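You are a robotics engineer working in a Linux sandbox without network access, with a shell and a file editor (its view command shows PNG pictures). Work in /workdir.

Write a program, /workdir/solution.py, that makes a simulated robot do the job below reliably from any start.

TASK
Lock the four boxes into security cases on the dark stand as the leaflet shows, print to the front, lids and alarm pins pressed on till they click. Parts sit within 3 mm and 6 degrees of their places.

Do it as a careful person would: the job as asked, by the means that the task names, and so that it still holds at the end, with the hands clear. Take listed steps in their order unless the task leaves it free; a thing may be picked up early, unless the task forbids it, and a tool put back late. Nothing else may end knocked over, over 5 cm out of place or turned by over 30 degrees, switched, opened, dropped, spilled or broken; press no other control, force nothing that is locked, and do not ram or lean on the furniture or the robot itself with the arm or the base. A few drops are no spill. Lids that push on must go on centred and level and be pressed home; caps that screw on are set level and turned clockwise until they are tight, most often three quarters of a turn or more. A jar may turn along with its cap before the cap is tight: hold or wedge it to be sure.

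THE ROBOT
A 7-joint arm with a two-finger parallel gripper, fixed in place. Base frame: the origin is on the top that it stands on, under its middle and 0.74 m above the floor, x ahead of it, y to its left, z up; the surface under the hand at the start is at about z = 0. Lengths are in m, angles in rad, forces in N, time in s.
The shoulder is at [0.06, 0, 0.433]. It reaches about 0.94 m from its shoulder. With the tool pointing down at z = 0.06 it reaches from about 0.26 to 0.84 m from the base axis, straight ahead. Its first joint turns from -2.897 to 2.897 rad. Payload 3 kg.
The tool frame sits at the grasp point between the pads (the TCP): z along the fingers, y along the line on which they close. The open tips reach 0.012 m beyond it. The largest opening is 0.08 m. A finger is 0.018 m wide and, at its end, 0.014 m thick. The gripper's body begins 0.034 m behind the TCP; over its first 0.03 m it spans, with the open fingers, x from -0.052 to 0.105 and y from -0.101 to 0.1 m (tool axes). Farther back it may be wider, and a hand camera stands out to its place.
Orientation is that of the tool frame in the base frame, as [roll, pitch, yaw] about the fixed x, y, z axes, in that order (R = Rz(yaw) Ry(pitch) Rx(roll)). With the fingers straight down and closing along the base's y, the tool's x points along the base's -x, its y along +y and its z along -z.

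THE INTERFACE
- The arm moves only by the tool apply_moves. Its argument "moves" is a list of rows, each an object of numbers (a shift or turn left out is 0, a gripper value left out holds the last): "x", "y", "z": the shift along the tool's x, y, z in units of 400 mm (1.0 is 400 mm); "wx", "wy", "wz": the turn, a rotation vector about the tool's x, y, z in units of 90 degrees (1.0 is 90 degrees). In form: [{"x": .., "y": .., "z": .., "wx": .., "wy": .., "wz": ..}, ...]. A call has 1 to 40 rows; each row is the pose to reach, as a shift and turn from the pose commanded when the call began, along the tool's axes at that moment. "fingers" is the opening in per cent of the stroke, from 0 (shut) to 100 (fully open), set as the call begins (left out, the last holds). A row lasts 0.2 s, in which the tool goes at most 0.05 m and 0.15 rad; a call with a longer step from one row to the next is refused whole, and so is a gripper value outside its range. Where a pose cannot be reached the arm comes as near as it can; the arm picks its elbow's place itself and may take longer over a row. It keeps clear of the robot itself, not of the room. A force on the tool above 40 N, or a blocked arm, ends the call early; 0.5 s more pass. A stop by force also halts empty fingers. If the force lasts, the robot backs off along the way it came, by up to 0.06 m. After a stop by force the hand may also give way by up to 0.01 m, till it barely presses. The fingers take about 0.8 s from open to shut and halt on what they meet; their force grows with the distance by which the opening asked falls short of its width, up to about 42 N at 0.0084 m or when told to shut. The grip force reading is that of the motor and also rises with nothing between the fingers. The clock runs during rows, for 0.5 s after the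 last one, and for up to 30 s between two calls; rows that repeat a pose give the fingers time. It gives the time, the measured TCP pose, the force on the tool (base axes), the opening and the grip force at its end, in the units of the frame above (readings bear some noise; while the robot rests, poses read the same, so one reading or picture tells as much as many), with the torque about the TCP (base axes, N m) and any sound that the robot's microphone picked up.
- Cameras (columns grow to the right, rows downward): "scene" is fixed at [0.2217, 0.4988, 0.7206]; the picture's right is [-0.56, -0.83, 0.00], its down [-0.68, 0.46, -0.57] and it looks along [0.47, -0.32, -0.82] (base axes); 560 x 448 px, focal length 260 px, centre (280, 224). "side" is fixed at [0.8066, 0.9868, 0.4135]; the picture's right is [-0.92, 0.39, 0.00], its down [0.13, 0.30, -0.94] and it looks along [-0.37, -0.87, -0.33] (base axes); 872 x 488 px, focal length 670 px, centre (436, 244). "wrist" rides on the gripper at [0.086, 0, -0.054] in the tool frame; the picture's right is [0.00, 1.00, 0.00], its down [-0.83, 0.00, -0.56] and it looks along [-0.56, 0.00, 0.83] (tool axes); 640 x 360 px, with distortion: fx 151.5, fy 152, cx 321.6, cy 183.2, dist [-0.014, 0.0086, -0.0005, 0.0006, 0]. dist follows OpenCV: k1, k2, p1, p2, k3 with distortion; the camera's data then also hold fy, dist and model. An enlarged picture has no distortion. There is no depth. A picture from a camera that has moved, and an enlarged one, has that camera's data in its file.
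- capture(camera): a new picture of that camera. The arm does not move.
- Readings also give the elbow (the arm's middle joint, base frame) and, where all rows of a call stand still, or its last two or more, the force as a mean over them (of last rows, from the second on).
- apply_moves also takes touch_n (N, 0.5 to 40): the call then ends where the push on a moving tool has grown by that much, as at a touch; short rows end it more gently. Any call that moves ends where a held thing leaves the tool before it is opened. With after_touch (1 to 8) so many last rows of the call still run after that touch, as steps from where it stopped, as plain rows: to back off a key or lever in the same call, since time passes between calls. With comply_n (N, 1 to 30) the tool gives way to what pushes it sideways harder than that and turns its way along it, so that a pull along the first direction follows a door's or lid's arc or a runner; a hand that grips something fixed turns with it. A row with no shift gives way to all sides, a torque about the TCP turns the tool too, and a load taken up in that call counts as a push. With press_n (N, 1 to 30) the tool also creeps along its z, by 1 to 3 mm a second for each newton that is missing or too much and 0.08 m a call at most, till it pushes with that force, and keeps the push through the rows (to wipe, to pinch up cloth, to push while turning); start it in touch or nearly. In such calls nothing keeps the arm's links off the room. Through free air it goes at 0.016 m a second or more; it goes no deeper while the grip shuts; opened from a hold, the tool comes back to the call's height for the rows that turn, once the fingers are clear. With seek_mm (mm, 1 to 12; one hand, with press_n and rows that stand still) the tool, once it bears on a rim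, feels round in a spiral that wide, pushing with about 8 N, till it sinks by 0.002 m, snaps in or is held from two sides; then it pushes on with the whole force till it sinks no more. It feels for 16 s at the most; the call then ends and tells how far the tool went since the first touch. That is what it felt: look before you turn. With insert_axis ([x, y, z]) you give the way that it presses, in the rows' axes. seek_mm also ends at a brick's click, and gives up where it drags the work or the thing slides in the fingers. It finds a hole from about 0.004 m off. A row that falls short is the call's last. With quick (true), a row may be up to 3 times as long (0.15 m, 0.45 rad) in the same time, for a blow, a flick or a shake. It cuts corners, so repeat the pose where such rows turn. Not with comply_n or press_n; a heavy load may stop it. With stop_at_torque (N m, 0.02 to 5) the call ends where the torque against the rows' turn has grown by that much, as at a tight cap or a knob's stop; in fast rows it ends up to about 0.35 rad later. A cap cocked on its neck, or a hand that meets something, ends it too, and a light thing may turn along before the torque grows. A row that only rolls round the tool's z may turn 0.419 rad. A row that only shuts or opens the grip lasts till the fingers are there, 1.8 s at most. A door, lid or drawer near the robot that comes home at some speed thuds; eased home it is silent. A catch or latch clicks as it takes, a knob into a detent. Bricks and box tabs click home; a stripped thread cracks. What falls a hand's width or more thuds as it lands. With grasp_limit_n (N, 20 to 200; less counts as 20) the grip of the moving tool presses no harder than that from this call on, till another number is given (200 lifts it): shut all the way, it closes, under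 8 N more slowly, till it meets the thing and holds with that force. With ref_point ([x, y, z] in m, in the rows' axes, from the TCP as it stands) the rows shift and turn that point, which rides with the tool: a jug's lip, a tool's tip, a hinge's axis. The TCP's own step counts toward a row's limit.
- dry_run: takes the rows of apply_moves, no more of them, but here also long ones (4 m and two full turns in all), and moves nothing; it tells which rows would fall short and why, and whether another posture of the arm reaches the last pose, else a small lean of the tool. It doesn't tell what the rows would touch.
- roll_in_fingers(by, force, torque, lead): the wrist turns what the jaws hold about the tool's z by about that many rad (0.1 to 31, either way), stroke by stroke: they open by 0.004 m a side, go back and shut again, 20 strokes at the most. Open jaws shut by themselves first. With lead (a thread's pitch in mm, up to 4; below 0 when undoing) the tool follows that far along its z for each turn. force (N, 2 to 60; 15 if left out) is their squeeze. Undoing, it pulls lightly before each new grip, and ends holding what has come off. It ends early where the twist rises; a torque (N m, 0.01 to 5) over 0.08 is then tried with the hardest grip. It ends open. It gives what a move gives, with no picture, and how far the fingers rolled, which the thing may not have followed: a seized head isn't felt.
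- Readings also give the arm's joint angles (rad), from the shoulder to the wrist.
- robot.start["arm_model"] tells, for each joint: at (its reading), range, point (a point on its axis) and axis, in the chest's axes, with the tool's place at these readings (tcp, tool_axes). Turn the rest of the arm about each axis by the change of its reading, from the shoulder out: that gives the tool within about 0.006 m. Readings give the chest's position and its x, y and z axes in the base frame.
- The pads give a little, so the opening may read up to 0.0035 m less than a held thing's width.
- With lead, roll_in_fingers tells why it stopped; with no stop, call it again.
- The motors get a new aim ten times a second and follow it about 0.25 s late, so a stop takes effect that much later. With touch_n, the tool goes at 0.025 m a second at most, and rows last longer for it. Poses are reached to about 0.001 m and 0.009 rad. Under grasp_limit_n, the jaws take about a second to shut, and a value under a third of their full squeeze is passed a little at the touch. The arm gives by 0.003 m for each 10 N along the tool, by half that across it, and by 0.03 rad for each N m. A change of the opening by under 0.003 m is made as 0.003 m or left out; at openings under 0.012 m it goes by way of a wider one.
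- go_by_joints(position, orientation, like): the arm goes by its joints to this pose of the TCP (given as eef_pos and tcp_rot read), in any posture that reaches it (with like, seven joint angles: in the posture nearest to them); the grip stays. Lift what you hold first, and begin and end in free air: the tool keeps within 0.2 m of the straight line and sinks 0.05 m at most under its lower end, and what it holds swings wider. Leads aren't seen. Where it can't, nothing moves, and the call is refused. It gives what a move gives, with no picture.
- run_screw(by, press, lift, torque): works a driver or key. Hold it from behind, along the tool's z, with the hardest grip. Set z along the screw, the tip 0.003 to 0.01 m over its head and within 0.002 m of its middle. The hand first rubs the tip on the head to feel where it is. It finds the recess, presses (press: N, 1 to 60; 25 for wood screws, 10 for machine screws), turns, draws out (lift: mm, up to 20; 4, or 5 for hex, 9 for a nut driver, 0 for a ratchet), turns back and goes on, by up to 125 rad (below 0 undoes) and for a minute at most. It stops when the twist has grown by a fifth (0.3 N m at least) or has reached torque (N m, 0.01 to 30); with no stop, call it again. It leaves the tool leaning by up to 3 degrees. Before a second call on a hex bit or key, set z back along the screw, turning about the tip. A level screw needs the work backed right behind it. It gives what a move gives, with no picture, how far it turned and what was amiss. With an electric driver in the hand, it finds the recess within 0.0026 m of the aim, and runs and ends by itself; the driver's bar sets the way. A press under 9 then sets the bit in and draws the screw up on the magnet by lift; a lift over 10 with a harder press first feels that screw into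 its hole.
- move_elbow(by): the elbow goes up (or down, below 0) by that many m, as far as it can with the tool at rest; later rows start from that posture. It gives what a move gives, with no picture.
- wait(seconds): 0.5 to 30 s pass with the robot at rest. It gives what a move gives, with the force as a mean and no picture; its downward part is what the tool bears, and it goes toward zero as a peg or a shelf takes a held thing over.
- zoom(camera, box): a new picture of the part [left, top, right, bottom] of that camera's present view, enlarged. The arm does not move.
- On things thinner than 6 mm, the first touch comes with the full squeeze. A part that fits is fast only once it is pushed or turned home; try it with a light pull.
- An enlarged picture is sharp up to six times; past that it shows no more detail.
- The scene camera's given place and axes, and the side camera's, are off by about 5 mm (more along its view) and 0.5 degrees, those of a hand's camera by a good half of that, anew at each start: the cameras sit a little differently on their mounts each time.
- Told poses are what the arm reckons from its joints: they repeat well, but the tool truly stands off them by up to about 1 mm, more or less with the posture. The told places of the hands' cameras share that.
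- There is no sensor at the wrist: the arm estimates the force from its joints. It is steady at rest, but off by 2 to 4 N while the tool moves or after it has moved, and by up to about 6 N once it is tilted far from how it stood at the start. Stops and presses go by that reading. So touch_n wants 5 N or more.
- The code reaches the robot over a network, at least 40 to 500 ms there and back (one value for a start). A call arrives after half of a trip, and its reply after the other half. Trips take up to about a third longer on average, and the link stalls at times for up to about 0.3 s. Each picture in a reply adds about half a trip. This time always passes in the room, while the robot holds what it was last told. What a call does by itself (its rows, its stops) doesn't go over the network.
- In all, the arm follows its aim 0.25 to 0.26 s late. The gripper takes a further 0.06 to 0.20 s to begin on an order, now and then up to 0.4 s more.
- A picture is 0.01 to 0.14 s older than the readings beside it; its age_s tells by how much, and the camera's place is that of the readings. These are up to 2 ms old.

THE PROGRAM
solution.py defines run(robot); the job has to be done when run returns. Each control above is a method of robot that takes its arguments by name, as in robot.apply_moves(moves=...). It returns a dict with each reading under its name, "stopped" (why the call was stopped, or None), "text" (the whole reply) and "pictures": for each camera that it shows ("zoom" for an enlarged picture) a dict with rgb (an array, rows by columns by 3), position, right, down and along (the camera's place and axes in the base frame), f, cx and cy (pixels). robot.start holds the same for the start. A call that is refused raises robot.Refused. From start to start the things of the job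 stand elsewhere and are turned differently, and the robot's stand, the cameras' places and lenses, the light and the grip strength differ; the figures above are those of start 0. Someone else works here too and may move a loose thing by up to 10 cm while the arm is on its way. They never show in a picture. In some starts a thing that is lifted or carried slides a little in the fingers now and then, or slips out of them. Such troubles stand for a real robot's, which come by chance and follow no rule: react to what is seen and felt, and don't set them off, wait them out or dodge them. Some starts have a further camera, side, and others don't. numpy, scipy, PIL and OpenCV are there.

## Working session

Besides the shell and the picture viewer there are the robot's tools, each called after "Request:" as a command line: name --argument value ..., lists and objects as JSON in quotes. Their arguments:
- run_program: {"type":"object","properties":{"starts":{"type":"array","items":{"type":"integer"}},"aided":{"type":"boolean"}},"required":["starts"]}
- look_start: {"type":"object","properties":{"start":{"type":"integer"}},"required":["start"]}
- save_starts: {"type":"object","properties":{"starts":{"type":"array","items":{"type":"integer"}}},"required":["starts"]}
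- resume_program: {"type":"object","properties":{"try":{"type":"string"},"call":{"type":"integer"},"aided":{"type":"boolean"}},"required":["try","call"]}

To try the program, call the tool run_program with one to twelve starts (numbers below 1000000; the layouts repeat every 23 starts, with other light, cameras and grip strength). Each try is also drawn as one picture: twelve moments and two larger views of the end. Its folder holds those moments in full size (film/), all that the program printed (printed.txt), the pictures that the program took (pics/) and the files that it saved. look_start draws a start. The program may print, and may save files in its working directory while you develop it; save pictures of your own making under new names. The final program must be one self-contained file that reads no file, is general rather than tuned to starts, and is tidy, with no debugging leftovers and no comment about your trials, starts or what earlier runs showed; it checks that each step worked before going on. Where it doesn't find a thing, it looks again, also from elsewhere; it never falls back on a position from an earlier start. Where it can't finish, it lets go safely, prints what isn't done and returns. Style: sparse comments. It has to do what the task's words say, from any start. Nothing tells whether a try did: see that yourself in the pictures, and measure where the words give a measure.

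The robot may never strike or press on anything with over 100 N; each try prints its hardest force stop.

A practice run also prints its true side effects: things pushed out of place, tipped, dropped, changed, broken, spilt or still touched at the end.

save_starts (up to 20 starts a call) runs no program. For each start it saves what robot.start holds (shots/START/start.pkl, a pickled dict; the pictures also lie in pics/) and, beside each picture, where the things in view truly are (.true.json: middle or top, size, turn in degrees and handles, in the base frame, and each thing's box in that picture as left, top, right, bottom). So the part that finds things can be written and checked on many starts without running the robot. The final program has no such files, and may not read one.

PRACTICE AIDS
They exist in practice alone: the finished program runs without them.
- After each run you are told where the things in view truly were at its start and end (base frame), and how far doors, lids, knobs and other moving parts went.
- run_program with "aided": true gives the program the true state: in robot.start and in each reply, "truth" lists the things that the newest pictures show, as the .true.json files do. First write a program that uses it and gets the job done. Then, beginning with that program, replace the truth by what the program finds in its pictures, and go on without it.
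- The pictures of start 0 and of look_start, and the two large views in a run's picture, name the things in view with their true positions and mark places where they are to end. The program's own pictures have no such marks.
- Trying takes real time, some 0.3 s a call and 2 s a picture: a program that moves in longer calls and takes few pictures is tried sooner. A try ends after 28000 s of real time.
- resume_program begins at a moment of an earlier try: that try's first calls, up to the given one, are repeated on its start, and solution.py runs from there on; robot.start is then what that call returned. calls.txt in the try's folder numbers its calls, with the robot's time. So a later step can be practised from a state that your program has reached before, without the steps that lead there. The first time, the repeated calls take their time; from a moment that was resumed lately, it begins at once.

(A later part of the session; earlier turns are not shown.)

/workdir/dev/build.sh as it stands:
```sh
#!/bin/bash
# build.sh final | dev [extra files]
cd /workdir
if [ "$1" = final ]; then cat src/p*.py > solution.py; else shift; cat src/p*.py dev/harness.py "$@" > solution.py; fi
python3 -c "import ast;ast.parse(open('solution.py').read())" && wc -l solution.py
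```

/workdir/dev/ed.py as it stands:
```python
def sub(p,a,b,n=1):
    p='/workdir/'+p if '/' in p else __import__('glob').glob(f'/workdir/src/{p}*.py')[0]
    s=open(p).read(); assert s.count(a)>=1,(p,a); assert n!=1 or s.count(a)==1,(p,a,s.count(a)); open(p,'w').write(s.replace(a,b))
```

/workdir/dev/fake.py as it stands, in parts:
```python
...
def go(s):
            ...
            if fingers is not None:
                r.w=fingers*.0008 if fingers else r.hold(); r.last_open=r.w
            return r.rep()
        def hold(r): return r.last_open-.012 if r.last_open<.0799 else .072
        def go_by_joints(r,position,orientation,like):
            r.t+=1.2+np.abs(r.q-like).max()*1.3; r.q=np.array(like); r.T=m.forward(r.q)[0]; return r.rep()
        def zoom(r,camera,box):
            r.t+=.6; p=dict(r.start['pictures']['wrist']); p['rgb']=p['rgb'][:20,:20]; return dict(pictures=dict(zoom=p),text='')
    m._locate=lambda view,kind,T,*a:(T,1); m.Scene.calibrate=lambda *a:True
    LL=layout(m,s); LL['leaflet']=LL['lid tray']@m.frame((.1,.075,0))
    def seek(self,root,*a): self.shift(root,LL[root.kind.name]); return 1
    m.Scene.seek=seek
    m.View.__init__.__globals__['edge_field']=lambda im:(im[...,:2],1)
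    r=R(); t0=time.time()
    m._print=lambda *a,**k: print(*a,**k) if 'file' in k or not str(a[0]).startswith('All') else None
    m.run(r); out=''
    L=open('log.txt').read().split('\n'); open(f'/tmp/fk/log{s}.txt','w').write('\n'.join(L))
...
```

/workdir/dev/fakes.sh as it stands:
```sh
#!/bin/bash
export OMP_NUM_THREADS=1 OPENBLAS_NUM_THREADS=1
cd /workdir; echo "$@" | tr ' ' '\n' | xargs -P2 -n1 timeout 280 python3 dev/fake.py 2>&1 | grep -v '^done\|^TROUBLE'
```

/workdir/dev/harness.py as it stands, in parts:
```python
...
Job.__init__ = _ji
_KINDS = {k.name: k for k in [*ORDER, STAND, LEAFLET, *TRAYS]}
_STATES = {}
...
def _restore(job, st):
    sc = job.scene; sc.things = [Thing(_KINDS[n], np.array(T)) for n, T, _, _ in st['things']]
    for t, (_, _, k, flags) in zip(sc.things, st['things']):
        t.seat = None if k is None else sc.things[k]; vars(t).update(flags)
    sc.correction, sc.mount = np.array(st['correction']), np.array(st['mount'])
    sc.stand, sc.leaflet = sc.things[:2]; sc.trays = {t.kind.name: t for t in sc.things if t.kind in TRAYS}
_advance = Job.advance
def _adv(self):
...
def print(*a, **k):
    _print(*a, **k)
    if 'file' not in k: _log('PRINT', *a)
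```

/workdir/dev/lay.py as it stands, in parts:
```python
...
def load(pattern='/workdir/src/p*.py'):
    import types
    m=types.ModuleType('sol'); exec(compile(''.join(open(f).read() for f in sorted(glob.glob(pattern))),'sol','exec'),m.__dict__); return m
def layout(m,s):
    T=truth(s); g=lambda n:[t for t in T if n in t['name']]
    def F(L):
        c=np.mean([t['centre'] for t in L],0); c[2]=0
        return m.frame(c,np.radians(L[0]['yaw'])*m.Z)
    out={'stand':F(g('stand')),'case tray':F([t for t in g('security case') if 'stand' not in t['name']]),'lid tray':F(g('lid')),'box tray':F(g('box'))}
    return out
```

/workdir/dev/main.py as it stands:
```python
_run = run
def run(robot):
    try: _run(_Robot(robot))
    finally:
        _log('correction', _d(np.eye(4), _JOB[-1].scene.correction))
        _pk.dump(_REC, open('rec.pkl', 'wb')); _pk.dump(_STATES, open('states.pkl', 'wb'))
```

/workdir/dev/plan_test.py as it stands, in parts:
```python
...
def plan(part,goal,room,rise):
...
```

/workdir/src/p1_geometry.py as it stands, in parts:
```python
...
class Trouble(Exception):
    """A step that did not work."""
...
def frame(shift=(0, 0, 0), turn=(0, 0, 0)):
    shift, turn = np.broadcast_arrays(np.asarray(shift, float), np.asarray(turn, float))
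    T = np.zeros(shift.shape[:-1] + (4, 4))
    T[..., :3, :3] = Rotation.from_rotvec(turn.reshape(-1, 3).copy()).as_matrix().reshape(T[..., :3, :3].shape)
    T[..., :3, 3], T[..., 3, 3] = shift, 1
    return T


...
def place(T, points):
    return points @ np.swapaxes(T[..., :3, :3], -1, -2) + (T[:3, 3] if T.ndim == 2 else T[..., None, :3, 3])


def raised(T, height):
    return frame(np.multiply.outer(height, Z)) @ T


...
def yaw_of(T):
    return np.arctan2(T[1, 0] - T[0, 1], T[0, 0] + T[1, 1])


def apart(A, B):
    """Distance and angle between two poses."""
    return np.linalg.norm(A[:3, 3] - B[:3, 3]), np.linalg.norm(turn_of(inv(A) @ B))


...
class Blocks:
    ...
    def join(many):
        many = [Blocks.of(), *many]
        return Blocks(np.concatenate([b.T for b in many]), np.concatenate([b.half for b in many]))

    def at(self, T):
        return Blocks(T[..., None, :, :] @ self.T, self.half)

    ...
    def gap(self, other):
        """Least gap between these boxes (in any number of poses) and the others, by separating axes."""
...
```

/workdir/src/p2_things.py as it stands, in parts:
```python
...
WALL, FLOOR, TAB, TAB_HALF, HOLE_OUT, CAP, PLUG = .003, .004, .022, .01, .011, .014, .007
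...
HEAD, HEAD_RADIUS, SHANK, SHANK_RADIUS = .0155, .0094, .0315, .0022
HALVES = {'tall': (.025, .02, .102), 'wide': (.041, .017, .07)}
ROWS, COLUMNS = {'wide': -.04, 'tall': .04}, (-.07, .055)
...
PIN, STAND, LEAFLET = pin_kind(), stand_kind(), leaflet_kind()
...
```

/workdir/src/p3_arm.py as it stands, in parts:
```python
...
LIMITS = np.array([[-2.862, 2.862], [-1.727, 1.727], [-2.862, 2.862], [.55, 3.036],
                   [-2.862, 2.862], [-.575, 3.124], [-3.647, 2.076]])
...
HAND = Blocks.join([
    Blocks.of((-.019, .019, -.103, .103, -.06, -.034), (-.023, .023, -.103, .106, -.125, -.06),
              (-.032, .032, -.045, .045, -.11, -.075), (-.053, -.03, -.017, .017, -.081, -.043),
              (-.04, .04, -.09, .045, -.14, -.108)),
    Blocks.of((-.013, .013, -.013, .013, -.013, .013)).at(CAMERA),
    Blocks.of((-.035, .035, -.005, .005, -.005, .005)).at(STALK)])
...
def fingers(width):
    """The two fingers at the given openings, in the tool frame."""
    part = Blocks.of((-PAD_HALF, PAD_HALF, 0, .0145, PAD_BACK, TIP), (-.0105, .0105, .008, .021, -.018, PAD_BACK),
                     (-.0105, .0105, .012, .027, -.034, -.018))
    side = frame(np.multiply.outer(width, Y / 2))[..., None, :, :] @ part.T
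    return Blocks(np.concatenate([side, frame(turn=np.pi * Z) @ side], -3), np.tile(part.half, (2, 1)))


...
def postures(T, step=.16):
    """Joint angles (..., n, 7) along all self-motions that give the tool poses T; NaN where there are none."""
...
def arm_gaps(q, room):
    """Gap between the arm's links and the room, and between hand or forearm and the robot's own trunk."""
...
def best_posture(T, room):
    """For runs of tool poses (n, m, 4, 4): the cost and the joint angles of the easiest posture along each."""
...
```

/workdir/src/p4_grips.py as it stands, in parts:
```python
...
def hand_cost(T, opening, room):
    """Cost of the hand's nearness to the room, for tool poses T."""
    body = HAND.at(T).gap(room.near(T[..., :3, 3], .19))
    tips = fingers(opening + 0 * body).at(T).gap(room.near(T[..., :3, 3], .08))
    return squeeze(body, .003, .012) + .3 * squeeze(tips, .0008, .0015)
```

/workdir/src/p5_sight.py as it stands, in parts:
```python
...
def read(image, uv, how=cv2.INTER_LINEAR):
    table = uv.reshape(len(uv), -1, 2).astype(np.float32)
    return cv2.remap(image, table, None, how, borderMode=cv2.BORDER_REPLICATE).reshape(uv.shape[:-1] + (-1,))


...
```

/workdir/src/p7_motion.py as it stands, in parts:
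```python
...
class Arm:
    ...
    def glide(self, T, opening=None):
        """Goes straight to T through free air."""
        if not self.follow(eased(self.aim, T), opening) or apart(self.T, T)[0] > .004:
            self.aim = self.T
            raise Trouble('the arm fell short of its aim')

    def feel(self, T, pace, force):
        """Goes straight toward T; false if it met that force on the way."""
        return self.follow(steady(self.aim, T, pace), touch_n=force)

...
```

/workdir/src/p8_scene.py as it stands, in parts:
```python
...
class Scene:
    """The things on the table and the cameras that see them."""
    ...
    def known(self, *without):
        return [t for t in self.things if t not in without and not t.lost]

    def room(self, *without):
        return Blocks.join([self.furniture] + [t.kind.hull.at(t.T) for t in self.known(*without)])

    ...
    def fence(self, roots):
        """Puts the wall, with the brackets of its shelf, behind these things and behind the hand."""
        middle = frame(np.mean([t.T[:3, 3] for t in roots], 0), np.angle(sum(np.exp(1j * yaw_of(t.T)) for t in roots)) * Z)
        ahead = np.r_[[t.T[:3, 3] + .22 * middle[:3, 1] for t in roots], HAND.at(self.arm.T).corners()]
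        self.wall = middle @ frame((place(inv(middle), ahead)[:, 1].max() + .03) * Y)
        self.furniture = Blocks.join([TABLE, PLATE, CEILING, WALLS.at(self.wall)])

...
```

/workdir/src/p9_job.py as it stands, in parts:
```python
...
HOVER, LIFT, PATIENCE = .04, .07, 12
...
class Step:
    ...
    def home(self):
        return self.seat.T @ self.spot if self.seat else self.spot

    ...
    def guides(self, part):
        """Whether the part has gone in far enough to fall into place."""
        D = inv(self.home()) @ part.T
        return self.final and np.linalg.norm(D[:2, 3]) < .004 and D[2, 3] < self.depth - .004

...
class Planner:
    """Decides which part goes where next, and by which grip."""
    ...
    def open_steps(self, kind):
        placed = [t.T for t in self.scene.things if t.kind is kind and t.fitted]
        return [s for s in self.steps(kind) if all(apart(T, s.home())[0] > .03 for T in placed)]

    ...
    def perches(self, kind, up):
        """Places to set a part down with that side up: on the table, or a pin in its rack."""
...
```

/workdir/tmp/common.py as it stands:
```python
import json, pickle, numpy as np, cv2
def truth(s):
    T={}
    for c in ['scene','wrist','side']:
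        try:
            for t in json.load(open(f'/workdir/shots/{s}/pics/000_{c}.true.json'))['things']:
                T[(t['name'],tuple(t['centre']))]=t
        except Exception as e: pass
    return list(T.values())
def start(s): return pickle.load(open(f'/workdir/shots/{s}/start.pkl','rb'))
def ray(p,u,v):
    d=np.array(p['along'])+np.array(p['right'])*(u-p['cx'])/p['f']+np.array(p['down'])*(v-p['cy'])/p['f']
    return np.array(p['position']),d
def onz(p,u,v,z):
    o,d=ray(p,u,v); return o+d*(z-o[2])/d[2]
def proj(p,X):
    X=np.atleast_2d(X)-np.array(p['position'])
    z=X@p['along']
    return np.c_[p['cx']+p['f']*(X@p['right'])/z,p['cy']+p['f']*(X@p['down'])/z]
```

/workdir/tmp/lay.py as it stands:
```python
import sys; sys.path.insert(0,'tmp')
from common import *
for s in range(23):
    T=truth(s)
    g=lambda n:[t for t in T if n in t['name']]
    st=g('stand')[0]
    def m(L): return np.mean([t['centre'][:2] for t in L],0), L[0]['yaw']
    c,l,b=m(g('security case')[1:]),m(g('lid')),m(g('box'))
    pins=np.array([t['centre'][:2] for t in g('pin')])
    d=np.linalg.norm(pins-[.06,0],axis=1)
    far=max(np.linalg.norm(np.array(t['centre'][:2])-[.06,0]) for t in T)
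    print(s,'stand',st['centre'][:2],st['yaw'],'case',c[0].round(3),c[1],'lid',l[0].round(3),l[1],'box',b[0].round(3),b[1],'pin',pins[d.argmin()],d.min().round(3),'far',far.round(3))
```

```bash
cd /workdir/dev && python3 - <<'E'
from ed import sub
sub('p9','''    def put(self, plan):''','''    def lower(self, tool, step):
        """Lowers the held part into its seat, short of the last push; false if it catches."""
        arm = self.arm
        arm.glide(raised(tool, step.entry + .004))
        if not arm.feel(raised(tool, step.entry - .004 if step.entry else -.002), .002, 8):
            return not step.entry
        return step.entry <= PLUG or arm.feel(raised(tool, .002 * step.press), .005, 16 if step.press else 10) or apart(arm.T, tool)[0] < .004

    def put(self, plan):''')
sub('p9','''            arm.glide(raised(tool, entry + .004))
            if arm.feel(raised(tool, entry - .004 if entry else -.002), .002, 8) or not entry:
                break
''','''            if self.lower(tool, step):
                break
''')
sub('p9','''        if entry > PLUG and not arm.feel(raised(tool, .002 * step.press), .005, 16 if step.press else 10) and apart(arm.T, tool)[0] > .004:
            raise Trouble(f'the {part.kind.name} jams')
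''','')
sub('p9','''        if self.held is not None:
            self.plan = planner.way_down''','''        if self.held is not None:
            if self.plan.part.troubles >= PATIENCE:
                return False
            self.plan = planner.way_down''')
sub('p9','''        if self.held is not None and not slipped:
            arm.least_width = least
        elif slipped:
            part, step = self.plan.part, self.plan.step
            part.T, self.held = arm.T @ self.held, None
            if step.guides(part):
''','''        if self.held is not None:
            self.plan.part.T, arm.least_width = arm.T @ self.held, -1 if slipped else least
        if slipped:
            part, step, self.held = self.plan.part, self.plan.step, None
            if step.guides(part):
''')
sub('p9','''    def perches(self, kind, up):
        """Places to set a part down with that side up: on the table, or a pin in its rack."""
        scene, steps = self.scene, []
''','''    def perches(self, part, up):
        """Places to set a part down with that side up: on the table, or a pin in its rack."""
        scene, kind, steps = self.scene, part.kind, []
''')
sub('p9','''frame(spot), SHANK) for part, spot in tray.kind.parts if part is PIN]
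            return [s for s in steps if all(apart(t.T, s.home())[0] > .02 for t in scene.known())]''','''frame(spot), SHANK) for other, spot in tray.kind.parts if other is PIN]
            return [s for s in steps if all(apart(t.T, s.home())[0] > .02 for t in scene.known(part))]''')
sub('p9','''for t in scene.known()])
        return [s for s in steps if kind.hull''','''for t in scene.known(part)])
        return [s for s in steps if kind.hull''')
sub('p9','for s in self.perches(kind, up)]','for s in self.perches(part, up)]')
sub('p9','for s in self.perches(part.kind, up)]','for s in self.perches(part, up)]')
E
sed -i 's/m._locate=lambda view,kind,T,\*a:(T,1);/m._locate=lambda view,kind,T,*a:(T,1); m.Scene.find_held=lambda *a:True;/' fake.py
cd ..; dev/build.sh dev dev/main.py; dev/fakes.sh 9 13 18 4
```

```text
1840 solution.py
13  robot s 434 cpu 136 swings 39 0.93 1.10 0.08A 0.24A 0.01 0.01 0.28 0.41 1.21 0.74 0.03 0.03 0.64 0.64 0.74 0.78 1.05 0.78
18  robot s 412 cpu 121 swings 36 0.93 1.10 0.08A 0.01 0.01 0.28 0.41 1.21 0.74 0.40 0.04 0.64 0.64 0.73 0.78 1.05 0.77
4  robot s 405 cpu 98 swings 36 1.76 1.13 0.13A 0.73 0.04 0.31 0.10 0.22 1.48 0.08 0.05 0.66 0.66 0.81 0.76 0.35 0.16
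```

```bash
cd /workdir; ls -t /tmp | grep '^fk[0-9]' | head -5; for d in $(ls -t /tmp | grep '^fk[0-9]' | head -4); do echo $d; grep -c . /tmp/$d/log.txt; grep 'PRINT' /tmp/$d/log.txt | head -3; done; cat dev/lay.py
```

```text
fk5356
fk5354
fk5352
fk5351
fk4755
fk5356
375
PRINT All four boxes are locked in their cases.
fk5354
374
PRINT All four boxes are locked in their cases.
fk5352
389
PRINT All four boxes are locked in their cases.
fk5351
413
PRINT no grip on the pin
PRINT no grip on the pin
import sys,glob; sys.path.insert(0,'/workdir/tmp')
from common import truth,start
import numpy as np
def load(pattern='/workdir/src/p*.py'):
    import types
    m=types.ModuleType('sol'); exec(compile(''.join(open(f).read() for f in sorted(glob.glob(pattern))),'sol','exec'),m.__dict__); return m
def layout(m,s):
    T=truth(s); g=lambda n:[t for t in T if n in t['name']]
    def F(L):
        c=np.mean([t['centre'] for t in L],0); c[2]=0
        return m.frame(c,np.radians(L[0]['yaw'])*m.Z)
    out={'stand':F(g('stand')),'case tray':F([t for t in g('security case') if 'stand' not in t['name']]),'lid tray':F(g('lid')),'box tray':F(g('box'))}
    return out
```

Request:
look_start --start 9

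```text
time_s: 0.0
eef_pos: [0.4735, 0.1065, 0.3369]
tcp_rot: [3.141, 0.0, -3.142]
wrist_force: [0.0, 0.0, 0.0]
ft_torque: [0.0, 0.0, 0.0]
grip_width: 0.0802
gripper_force: 0.0
joint angles: [0.218, -0.223, 0.033, 2.587, 0.01, 0.778, 0.244]
elbow: [0.069, 0.005, 0.759]
chest position: [-0.0002, -0.0001, 0.4331]
chest axes: [[1.0, 0.0, 0.0], [0.0, 1.0, 0.0], [0.0, 0.0, 1.0]]
pictures: runs/014_start9/pics/000_scene.png, runs/014_start9/pics/000_wrist.png, runs/014_start9/pics/000_side.png
```

View /workdir/runs/014_start9/pics/000_scene.png

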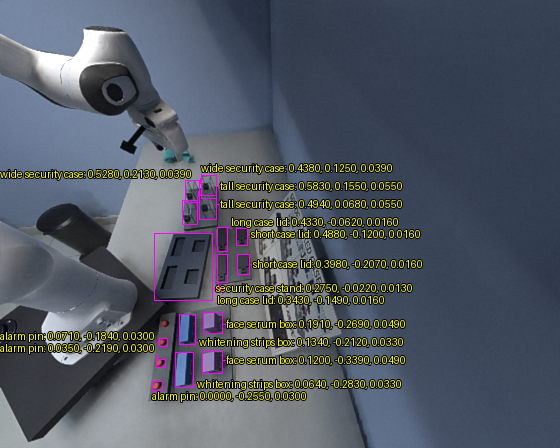

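View /workdir/runs/014_start9/pics/000_side.png

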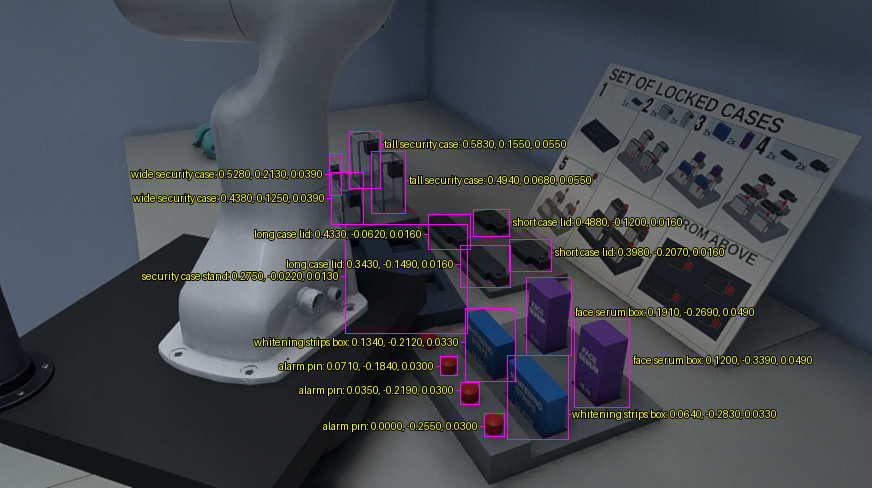

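```bash
cd /workdir; grep -n 'pick\|PRINT\|regrasp' /tmp/fk5351/log.txt | cut -c1-140; cd dev; python3 - <<'E'
from lay import *
m=load(); np.set_printoptions(precision=0,suppress=True)
for s in range(23):
    L=layout(m,s); T=L['stand']
    pins=[m.place(T,np.array([x+m.HALVES[k][0]+.011,y,0]))[:2]*1e3 for k,y in m.ROWS.items() for x in m.COLUMNS]
    print(s,(T[:2,3]*1e3).round(),round(np.degrees(m.yaw_of(T))),[int(np.linalg.norm(p-(60,0))) for p in pins])
E
```

```text
23:pick wide case cost 1.06 tcp [-24.   0.  69.] x [ 0.66 -0.    0.75]
44:pick wide case cost 0.94 tcp [-32.   0.  72.] x [0.93 0.   0.36]
62:pick wide lid cost 0.10 tcp [ 0. -0. 14.] x [ 1. -0.  0.] ASIDE up [0. 0. 1.] at [501. 179.  23.]
80:pick wide lid cost 0.27 tcp [ 8.  0. 14.] x [ 1. -0.  0.] ASIDE up [0. 0. 1.] at [458. 138.  23.]
100:pick tall case cost 0.81 tcp [-16.  -0. 101.] x [0.74 0.   0.67]
121:pick tall case cost 0.20 tcp [ -8.   0. 100.] x [ 0.97 -0.    0.24]
139:pick tall box cost 1.34 tcp [-0.  0. 92.] x [-0.   -0.88  0.47]
160:pick tall box cost 0.85 tcp [-0.  7. 91.] x [-0.   -0.93  0.36]
185:pick wide box cost 2.58 tcp [-21.   0.  59.] x [-0.97 -0.   -0.24]
195:  (pick cpu 2.9)
215:pick wide box cost 1.76 tcp [21.  0. 58.] x [ 0.99 -0.   -0.12]
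237:pick wide lid cost 1.46 tcp [-24.   0.  16.] x [-0.97  0.   -0.24]
259:pick wide lid cost 0.35 tcp [-8.  0. 17.] x [ 0.88 -0.    0.47]
281:pick tall lid cost 2.02 tcp [11.  0. 15.] x [-0.   -0.99  0.12]
303:pick tall lid cost 1.43 tcp [11.  0. 16.] x [-0.   -0.97 -0.24]
324:pick pin cost 1.32 tcp [ 0.  0. 16.] x [-0.09 -0.55  0.83]
349:pick pin cost 0.79 tcp [ 0.  0. 17.] x [-0.39 -0.53  0.75]
372:pick pin cost 0.51 tcp [-0.  0. 17.] x [-0.58 -0.58  0.57]
394:regrasp pin direct None
395:PRINT no grip on the pin
404:regrasp pin direct None
405:PRINT no grip on the pin
0 [472. 194.] -148 [470, 345, 495, 373]
1 [ 429. -199.] 178 [419, 305, 467, 363]
2 [ 406. -212.] -170 [394, 301, 457, 375]
3 [493. 169.] -133 [465, 351, 513, 407]
4 [185. 459.] -94 [487, 363, 517, 398]
5 [ 427. -194.] 179 [415, 301, 463, 360]
6 [470. 201.] -143 [468, 344, 498, 379]
7 [231. 478.] -86 [509, 393, 555, 446]
8 [ 412. -198.] 168 [411, 289, 449, 335]
9 [275. -22.] -143 [206, 118, 268, 198]
10 [463. 178.] -139 [448, 326, 485, 371]
11 [ 421. -204.] 171 [419, 300, 461, 350]
12 [ 422. -202.] 163 [425, 301, 457, 339]
13 [450. 150.] -134 [419, 304, 466, 360]
14 [195. 458.] -93 [487, 364, 520, 402]
15 [ 359. -228.] -178 [367, 270, 427, 342]
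16 [458. 187.] -134 [444, 325, 486, 375]
17 [208. 476.] -88 [504, 384, 544, 431]
18 [458. 143.] -136 [425, 309, 470, 363]
19 [463. 194.] -138 [455, 333, 491, 376]
20 [ 365. -186.] -174 [349, 250, 408, 321]
21 [222. 475.] -88 [506, 387, 548, 436]
22 [ 370. -218.] 175 [377, 267, 428, 330]
```

```bash
cd /workdir/dev; cat > t16.py <<'E'
from lay import *
import pickle,time
m=load(); np.set_printoptions(precision=2,suppress=True,linewidth=200)
exec(open('harness.py').read().split("_KINDS =")[1].split('_advance =')[0].join(["_KINDS =",""]),m.__dict__)
st=pickle.load(open('/workdir/runs/012_start9/states.pkl','rb')); k=[k for k in sorted(st) if k<403][-1]
class J: pass
j=J(); sc=j.scene=m.Scene.__new__(m.Scene); m._restore(j,st[k])
class A: T=m.frame((.47,.1,.34),np.pi*m.Y)
sc.arm=A; sc.fence([sc.stand,*sc.trays.values()])
pl=m.Planner(sc); steps=pl.open_steps(m.PIN)
step=min(steps,key=lambda s:np.linalg.norm(s.home()[:2,3]-(.06,0))); print(step.home()[:3,3])
g=pl.grips[m.PIN]; room=sc.room()
tools=((step.home()@m.frame(turn=np.outer(np.arange(72),2*np.pi/72*m.Z)))[None]@g.T[:,None]); gi=np.repeat(np.arange(len(g.T)),72); tools=tools.reshape(-1,4,4)
hc=m.hand_cost(tools,g.opening[gi],room); ok=np.isfinite(hc); print(len(hc),ok.sum())
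tools,gi,hc=tools[ok],gi[ok],hc[ok]
for rise in (.0565,.04):
    c=np.zeros(len(tools)); Q=np.zeros((len(tools),7))
    for a in range(0,len(tools),500):
        c[a:a+500],q=m.best_posture(m.raised(tools[a:a+500,None],np.array([0,rise])),room); Q[a:a+500]=q[:,0]
    print(rise,np.isfinite(c).sum())
    for i in np.argsort(c+hc)[:14]:
        if np.isfinite(c[i]): print(f'{c[i]:.2f} {hc[i]:.2f} tilt {np.arccos(-tools[i,2,2]):.2f} z',tools[i,:3,2],'x',tools[i,:3,0],'q',Q[i],np.array(m.arm_gaps(Q[i],room))*1e3,g.T[gi[i],:3,3]*1e3)
E
python3 t16.py
```

```text
[ 0.16 -0.05  0.09]
18864 48
0.0565 0
0.04 0
```

```bash
cd /workdir/dev; cat probe.py | head -60; cat ../runs/013_start12/printed.txt | head -70 | cut -c1-200
```

```text
def run(robot):
    import pickle, re
    arm = Arm(robot); rng = np.random.default_rng(1); out = []
    room = Blocks.join([TABLE.at(frame(.14 * Z)), MOUNT, CEILING])
    for n in range(26):
        while True:
            a, r = rng.uniform(-1.3, 1.0), rng.uniform(.22, .33)
            T = frame((.06 + r * np.cos(a), r * np.sin(a), rng.uniform(.2, .27)))
            lean = rng.uniform(-.1, .9); b = a + rng.normal() * .5
            T = T @ frame(turn=lean * np.array([-np.sin(b), np.cos(b), 0])) @ frame(turn=rng.uniform(-3.14, 3.14) * Z) @ frame(turn=np.pi * Y)
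            c, q = best_posture(T[None, None], room)
            if c[0] < 2 and Blocks.join([HAND, fingers(.08)]).at(T).gap(room) > .03:
                try:
                    arm.travel(T, q[0, 0], 0, room); break
                except Trouble as e: print(e)
        arm.grip(rng.choice([0, .031, .052]))
        for k in range(14):
            goal = np.array([rng.uniform(.06, .17), rng.uniform(-.14, .14), rng.uniform(.03, .2)])
            way = goal - arm.T[:3, 3]
            poses = frame(np.outer(np.arange(1, 41) / 40, way)) @ arm.T
            rows = [dict(zip(('x', 'y', 'z', 'wx', 'wy', 'wz'), np.r_[D[:3, 3] / .4, 0, 0, 0].tolist())) for D in inv(arm.T) @ poses]
            rep = robot.dry_run(moves=rows)
            out.append((arm.q, arm.T, arm.width, way, rep['text']))
    print(out[0][-1]); print(out[20][-1]); print({k: type(v) for k, v in rep.items()})
    pickle.dump([(q.tolist(), T.tolist(), w, way.tolist(), t) for q, T, w, way, t in out], open('probe.pkl', 'wb'))
would fall short: row 18, 19, 20, 21, 22, 23, 24, 25, 26, 27, 28, 29, 30, 31, 32, 33, 34, 35, 36, 37, 38, 39, 40 (row 18: joint 4 at its end (1 is at the shoulder); short by 0.01 m and 0.0 rad; no cle
would fall short: row 20, 21, 22, 23, 24, 25, 26, 27, 28, 29, 30, 31, 32, 33, 34, 35, 36, 37, 38, 39, 40 (row 20: the arm would meet the robot's body; short by 0.009 m and 0.0 rad; no clear posture re
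{'stopped': <class 'NoneType'>, 'text': <class 'str'>, 'would fall short': <class 'str'>, 'pictures': <class 'dict'>}
```

```bash
cd /workdir/dev; python3 - <<'E'
s=open('t16.py').read().split("for rise in")[0].replace("room=sc.room()","m.PLATE=m.MOUNT; sc.fence([sc.stand,*sc.trays.values()]); room=sc.room(*[t for t in sc.things if len(sys.argv)>1 and 'tall' in t.kind.name])")
s+='''
rows=[]
for i in range(len(tools)):
    q=m.postures(m.raised(tools[i],np.array([0,.036])),.08)
    slack=np.nan_to_num(np.minimum(q-m.LIMITS[:,0],m.LIMITS[:,1]-q),nan=-1).min((0,2)); k=(slack>0)&(np.nan_to_num(np.ptp(q,axis=0)).max(1)<.6)
    if k.any():
        a,b=m.arm_gaps(q[:,k],room); P=m.HAND.at(tools[i]).gap(m.MOUNT); P2=m.fingers(g.opening[gi[i]]).at(tools[i]).gap(m.MOUNT)
        sco=np.minimum(np.minimum(a.min(0),b.min(0)),slack[k]*.3); j=sco.argmax(); rows.append((min(sco[j],P-.01,P2-.005),i,a[:,j],b[:,j],q[0,k][j],P,P2))
rows.sort(key=lambda r:-r[0])
for s,i,a,b,q,P,P2 in rows[:16]: print(f'{s*1e3:.0f} hc {hc[i]:.2f} tilt {np.arccos(-tools[i,2,2]):.2f} z',tools[i,:3,2],'x',tools[i,:3,0],'q',q,(a*1e3).round(),(b*1e3).round(),round(P*1e3),round(P2*1e3),(g.T[gi[i],:3,3]*1e3).round())
'''
open('t17.py','w').write(s)
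E
python3 t17.py; python3 t17.py notall | head -6
```

```text
[ 0.16 -0.05  0.09]
18864 468
1 hc 0.46 tilt 0.49 z [-0.46 -0.09 -0.88] x [ 0.87  0.17 -0.47] q [ 0.45  0.72 -0.7   2.73 -2.43 -0.39 -1.15] [ 77. 112.] [5. 7.] 37 6 [ 0.  0. 17.]
1 hc 0.46 tilt 0.49 z [-0.46 -0.09 -0.88] x [ 0.87  0.17 -0.47] q [-2.62 -0.75  2.35  2.76 -2.29 -0.42 -1.31] [ 77. 112.] [5. 7.] 37 6 [ 0.  0. 17.]
-1 hc 0.09 tilt 0.37 z [-0.34 -0.1  -0.93] x [ 0.9   0.26 -0.36] q [ 0.26  0.57 -0.52  2.78 -2.68 -0.21 -0.99] [87. 97.] [-0.  3.] 31 4 [ 0.  0. 16.]
-1 hc 0.09 tilt 0.37 z [-0.34 -0.1  -0.93] x [ 0.9   0.26 -0.36] q [ 0.29  0.57 -0.59  2.8  -2.55 -0.21 -1.15] [87. 96.] [-0.  3.] 31 4 [ 0.  0. 16.]
-1 hc 0.09 tilt 0.37 z [-0.35 -0.07 -0.93] x [ 0.92  0.18 -0.36] q [-2.78 -0.59  2.37  2.87 -2.19 -0.25 -1.55] [ 86. 104.] [-1.  4.] 34 7 [ 0.  0. 16.]
-1 hc 0.09 tilt 0.37 z [-0.35 -0.07 -0.93] x [ 0.92  0.18 -0.36] q [ 2.8  -0.53 -2.68  2.92  2.   -0.29  1.09] [ 86. 105.] [-1.  4.] 34 7 [ 0.  0. 16.]
-2 hc 0.91 tilt 0.49 z [-0.45 -0.13 -0.88] x [ 0.85  0.24 -0.47] q [-2.56 -0.77  2.34  2.77 -2.26 -0.4  -1.39] [ 76. 111.] [5. 5.] 31 3 [ 0.  0. 14.]
-2 hc 0.91 tilt 0.49 z [-0.45 -0.13 -0.88] x [ 0.85  0.24 -0.47] q [-2.56 -0.77  2.34  2.77 -2.26 -0.4  -1.39] [ 76. 111.] [5. 5.] 31 3 [ 0.  0. 14.]
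-2 hc 0.46 tilt 0.49 z [-0.45 -0.13 -0.88] x [ 0.85  0.24 -0.47] q [-2.65 -0.71  2.45  2.73 -2.47 -0.36 -1.15] [ 78. 113.] [5. 5.] 33 3 [ 0.  0. 17.]
-2 hc 0.46 tilt 0.49 z [-0.45 -0.13 -0.88] x [ 0.85  0.24 -0.47] q [ 0.52  0.73 -0.74  2.75 -2.4  -0.38 -1.23] [ 78. 113.] [5. 5.] 33 3 [ 0.  0. 17.]
-2 hc 0.98 tilt 0.37 z [-0.36 -0.04 -0.93] x [ 0.93  0.1  -0.36] q [ 0.28  0.59 -0.71  2.84 -2.28 -0.25 -1.39] [ 85. 101.] [-2.  3.] 38 9 [ 0.  0. 16.]
-2 hc 0.98 tilt 0.37 z [-0.36 -0.04 -0.93] x [ 0.93  0.1  -0.36] q [-2.86 -0.59  2.43  2.84 -2.28 -0.25 -1.39] [ 85. 101.] [-2.  3.] 38 9 [ 0.  0. 16.]
-3 hc 0.46 tilt 0.49 z [-0.44 -0.17 -0.88] x [ 0.82  0.32 -0.47] q [-2.58 -0.72  2.41  2.75 -2.44 -0.35 -1.23] [ 80. 115.] [-1.  1.] 29 2 [ 0.  0. 17.]
-3 hc 0.46 tilt 0.49 z [-0.44 -0.17 -0.88] x [-0.82 -0.32  0.47] q [ 0.63  0.75 -0.82  2.78 -2.28 -0.38  1.73] [ 80. 115.] [-2.  1.] 29 2 [ 0.  0. 17.]
-3 hc 0.46 tilt 0.49 z [-0.44 -0.17 -0.88] x [-0.82 -0.32  0.47] q [-2.43 -0.8   2.24  2.81 -2.13 -0.43  1.57] [ 80. 115.] [-2.  1.] 29 2 [ 0.  0. 17.]
-3 hc 0.46 tilt 0.49 z [-0.44 -0.17 -0.88] x [ 0.82  0.32 -0.47] q [-2.72 -0.67  2.62  2.7  -2.77 -0.32 -0.83] [ 80. 115.] [-1.  1.] 29 2 [ 0.  0. 17.]
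[ 0.16 -0.05  0.09]
18864 724
7 hc 0.65 tilt 0.98 z [-0.83 -0.02 -0.56] x [-0.56 -0.01  0.83] q [-1.68 -1.22  2.2   2.76  1.09  1.44 -0.99] [ 70. 102.] [ 9. 11.] 57 12 [ 0.  0. 16.]
7 hc 0.00 tilt 0.98 z [-0.83 -0.02 -0.56] x [ 0.56  0.01 -0.83] q [ 1.61 -0.88 -2.24  2.77 -1.05  1.37 -2.51] [ 70. 102.] [ 9. 11.] 57 12 [ 0.  0. 16.]
7 hc 0.00 tilt 0.98 z [-0.83 -0.02 -0.56] x [ 0.56  0.01 -0.83] q [ 1.61 -0.88 -2.24  2.77 -1.05  1.37 -2.51] [ 70. 102.] [ 9. 11.] 57 12 [ 0.  0. 16.]
7 hc 0.65 tilt 0.98 z [-0.83 -0.02 -0.56] x [-0.56 -0.01  0.83] q [-1.68 -1.22  2.2   2.76  1.09  1.44 -0.99] [ 70. 102.] [ 9. 11.] 57 12 [ 0.  0. 16.]
```

```bash
cd /workdir; cp -r src bak/src_1540; dev/build.sh dev dev/main.py
```

```text
1840 solution.py
```

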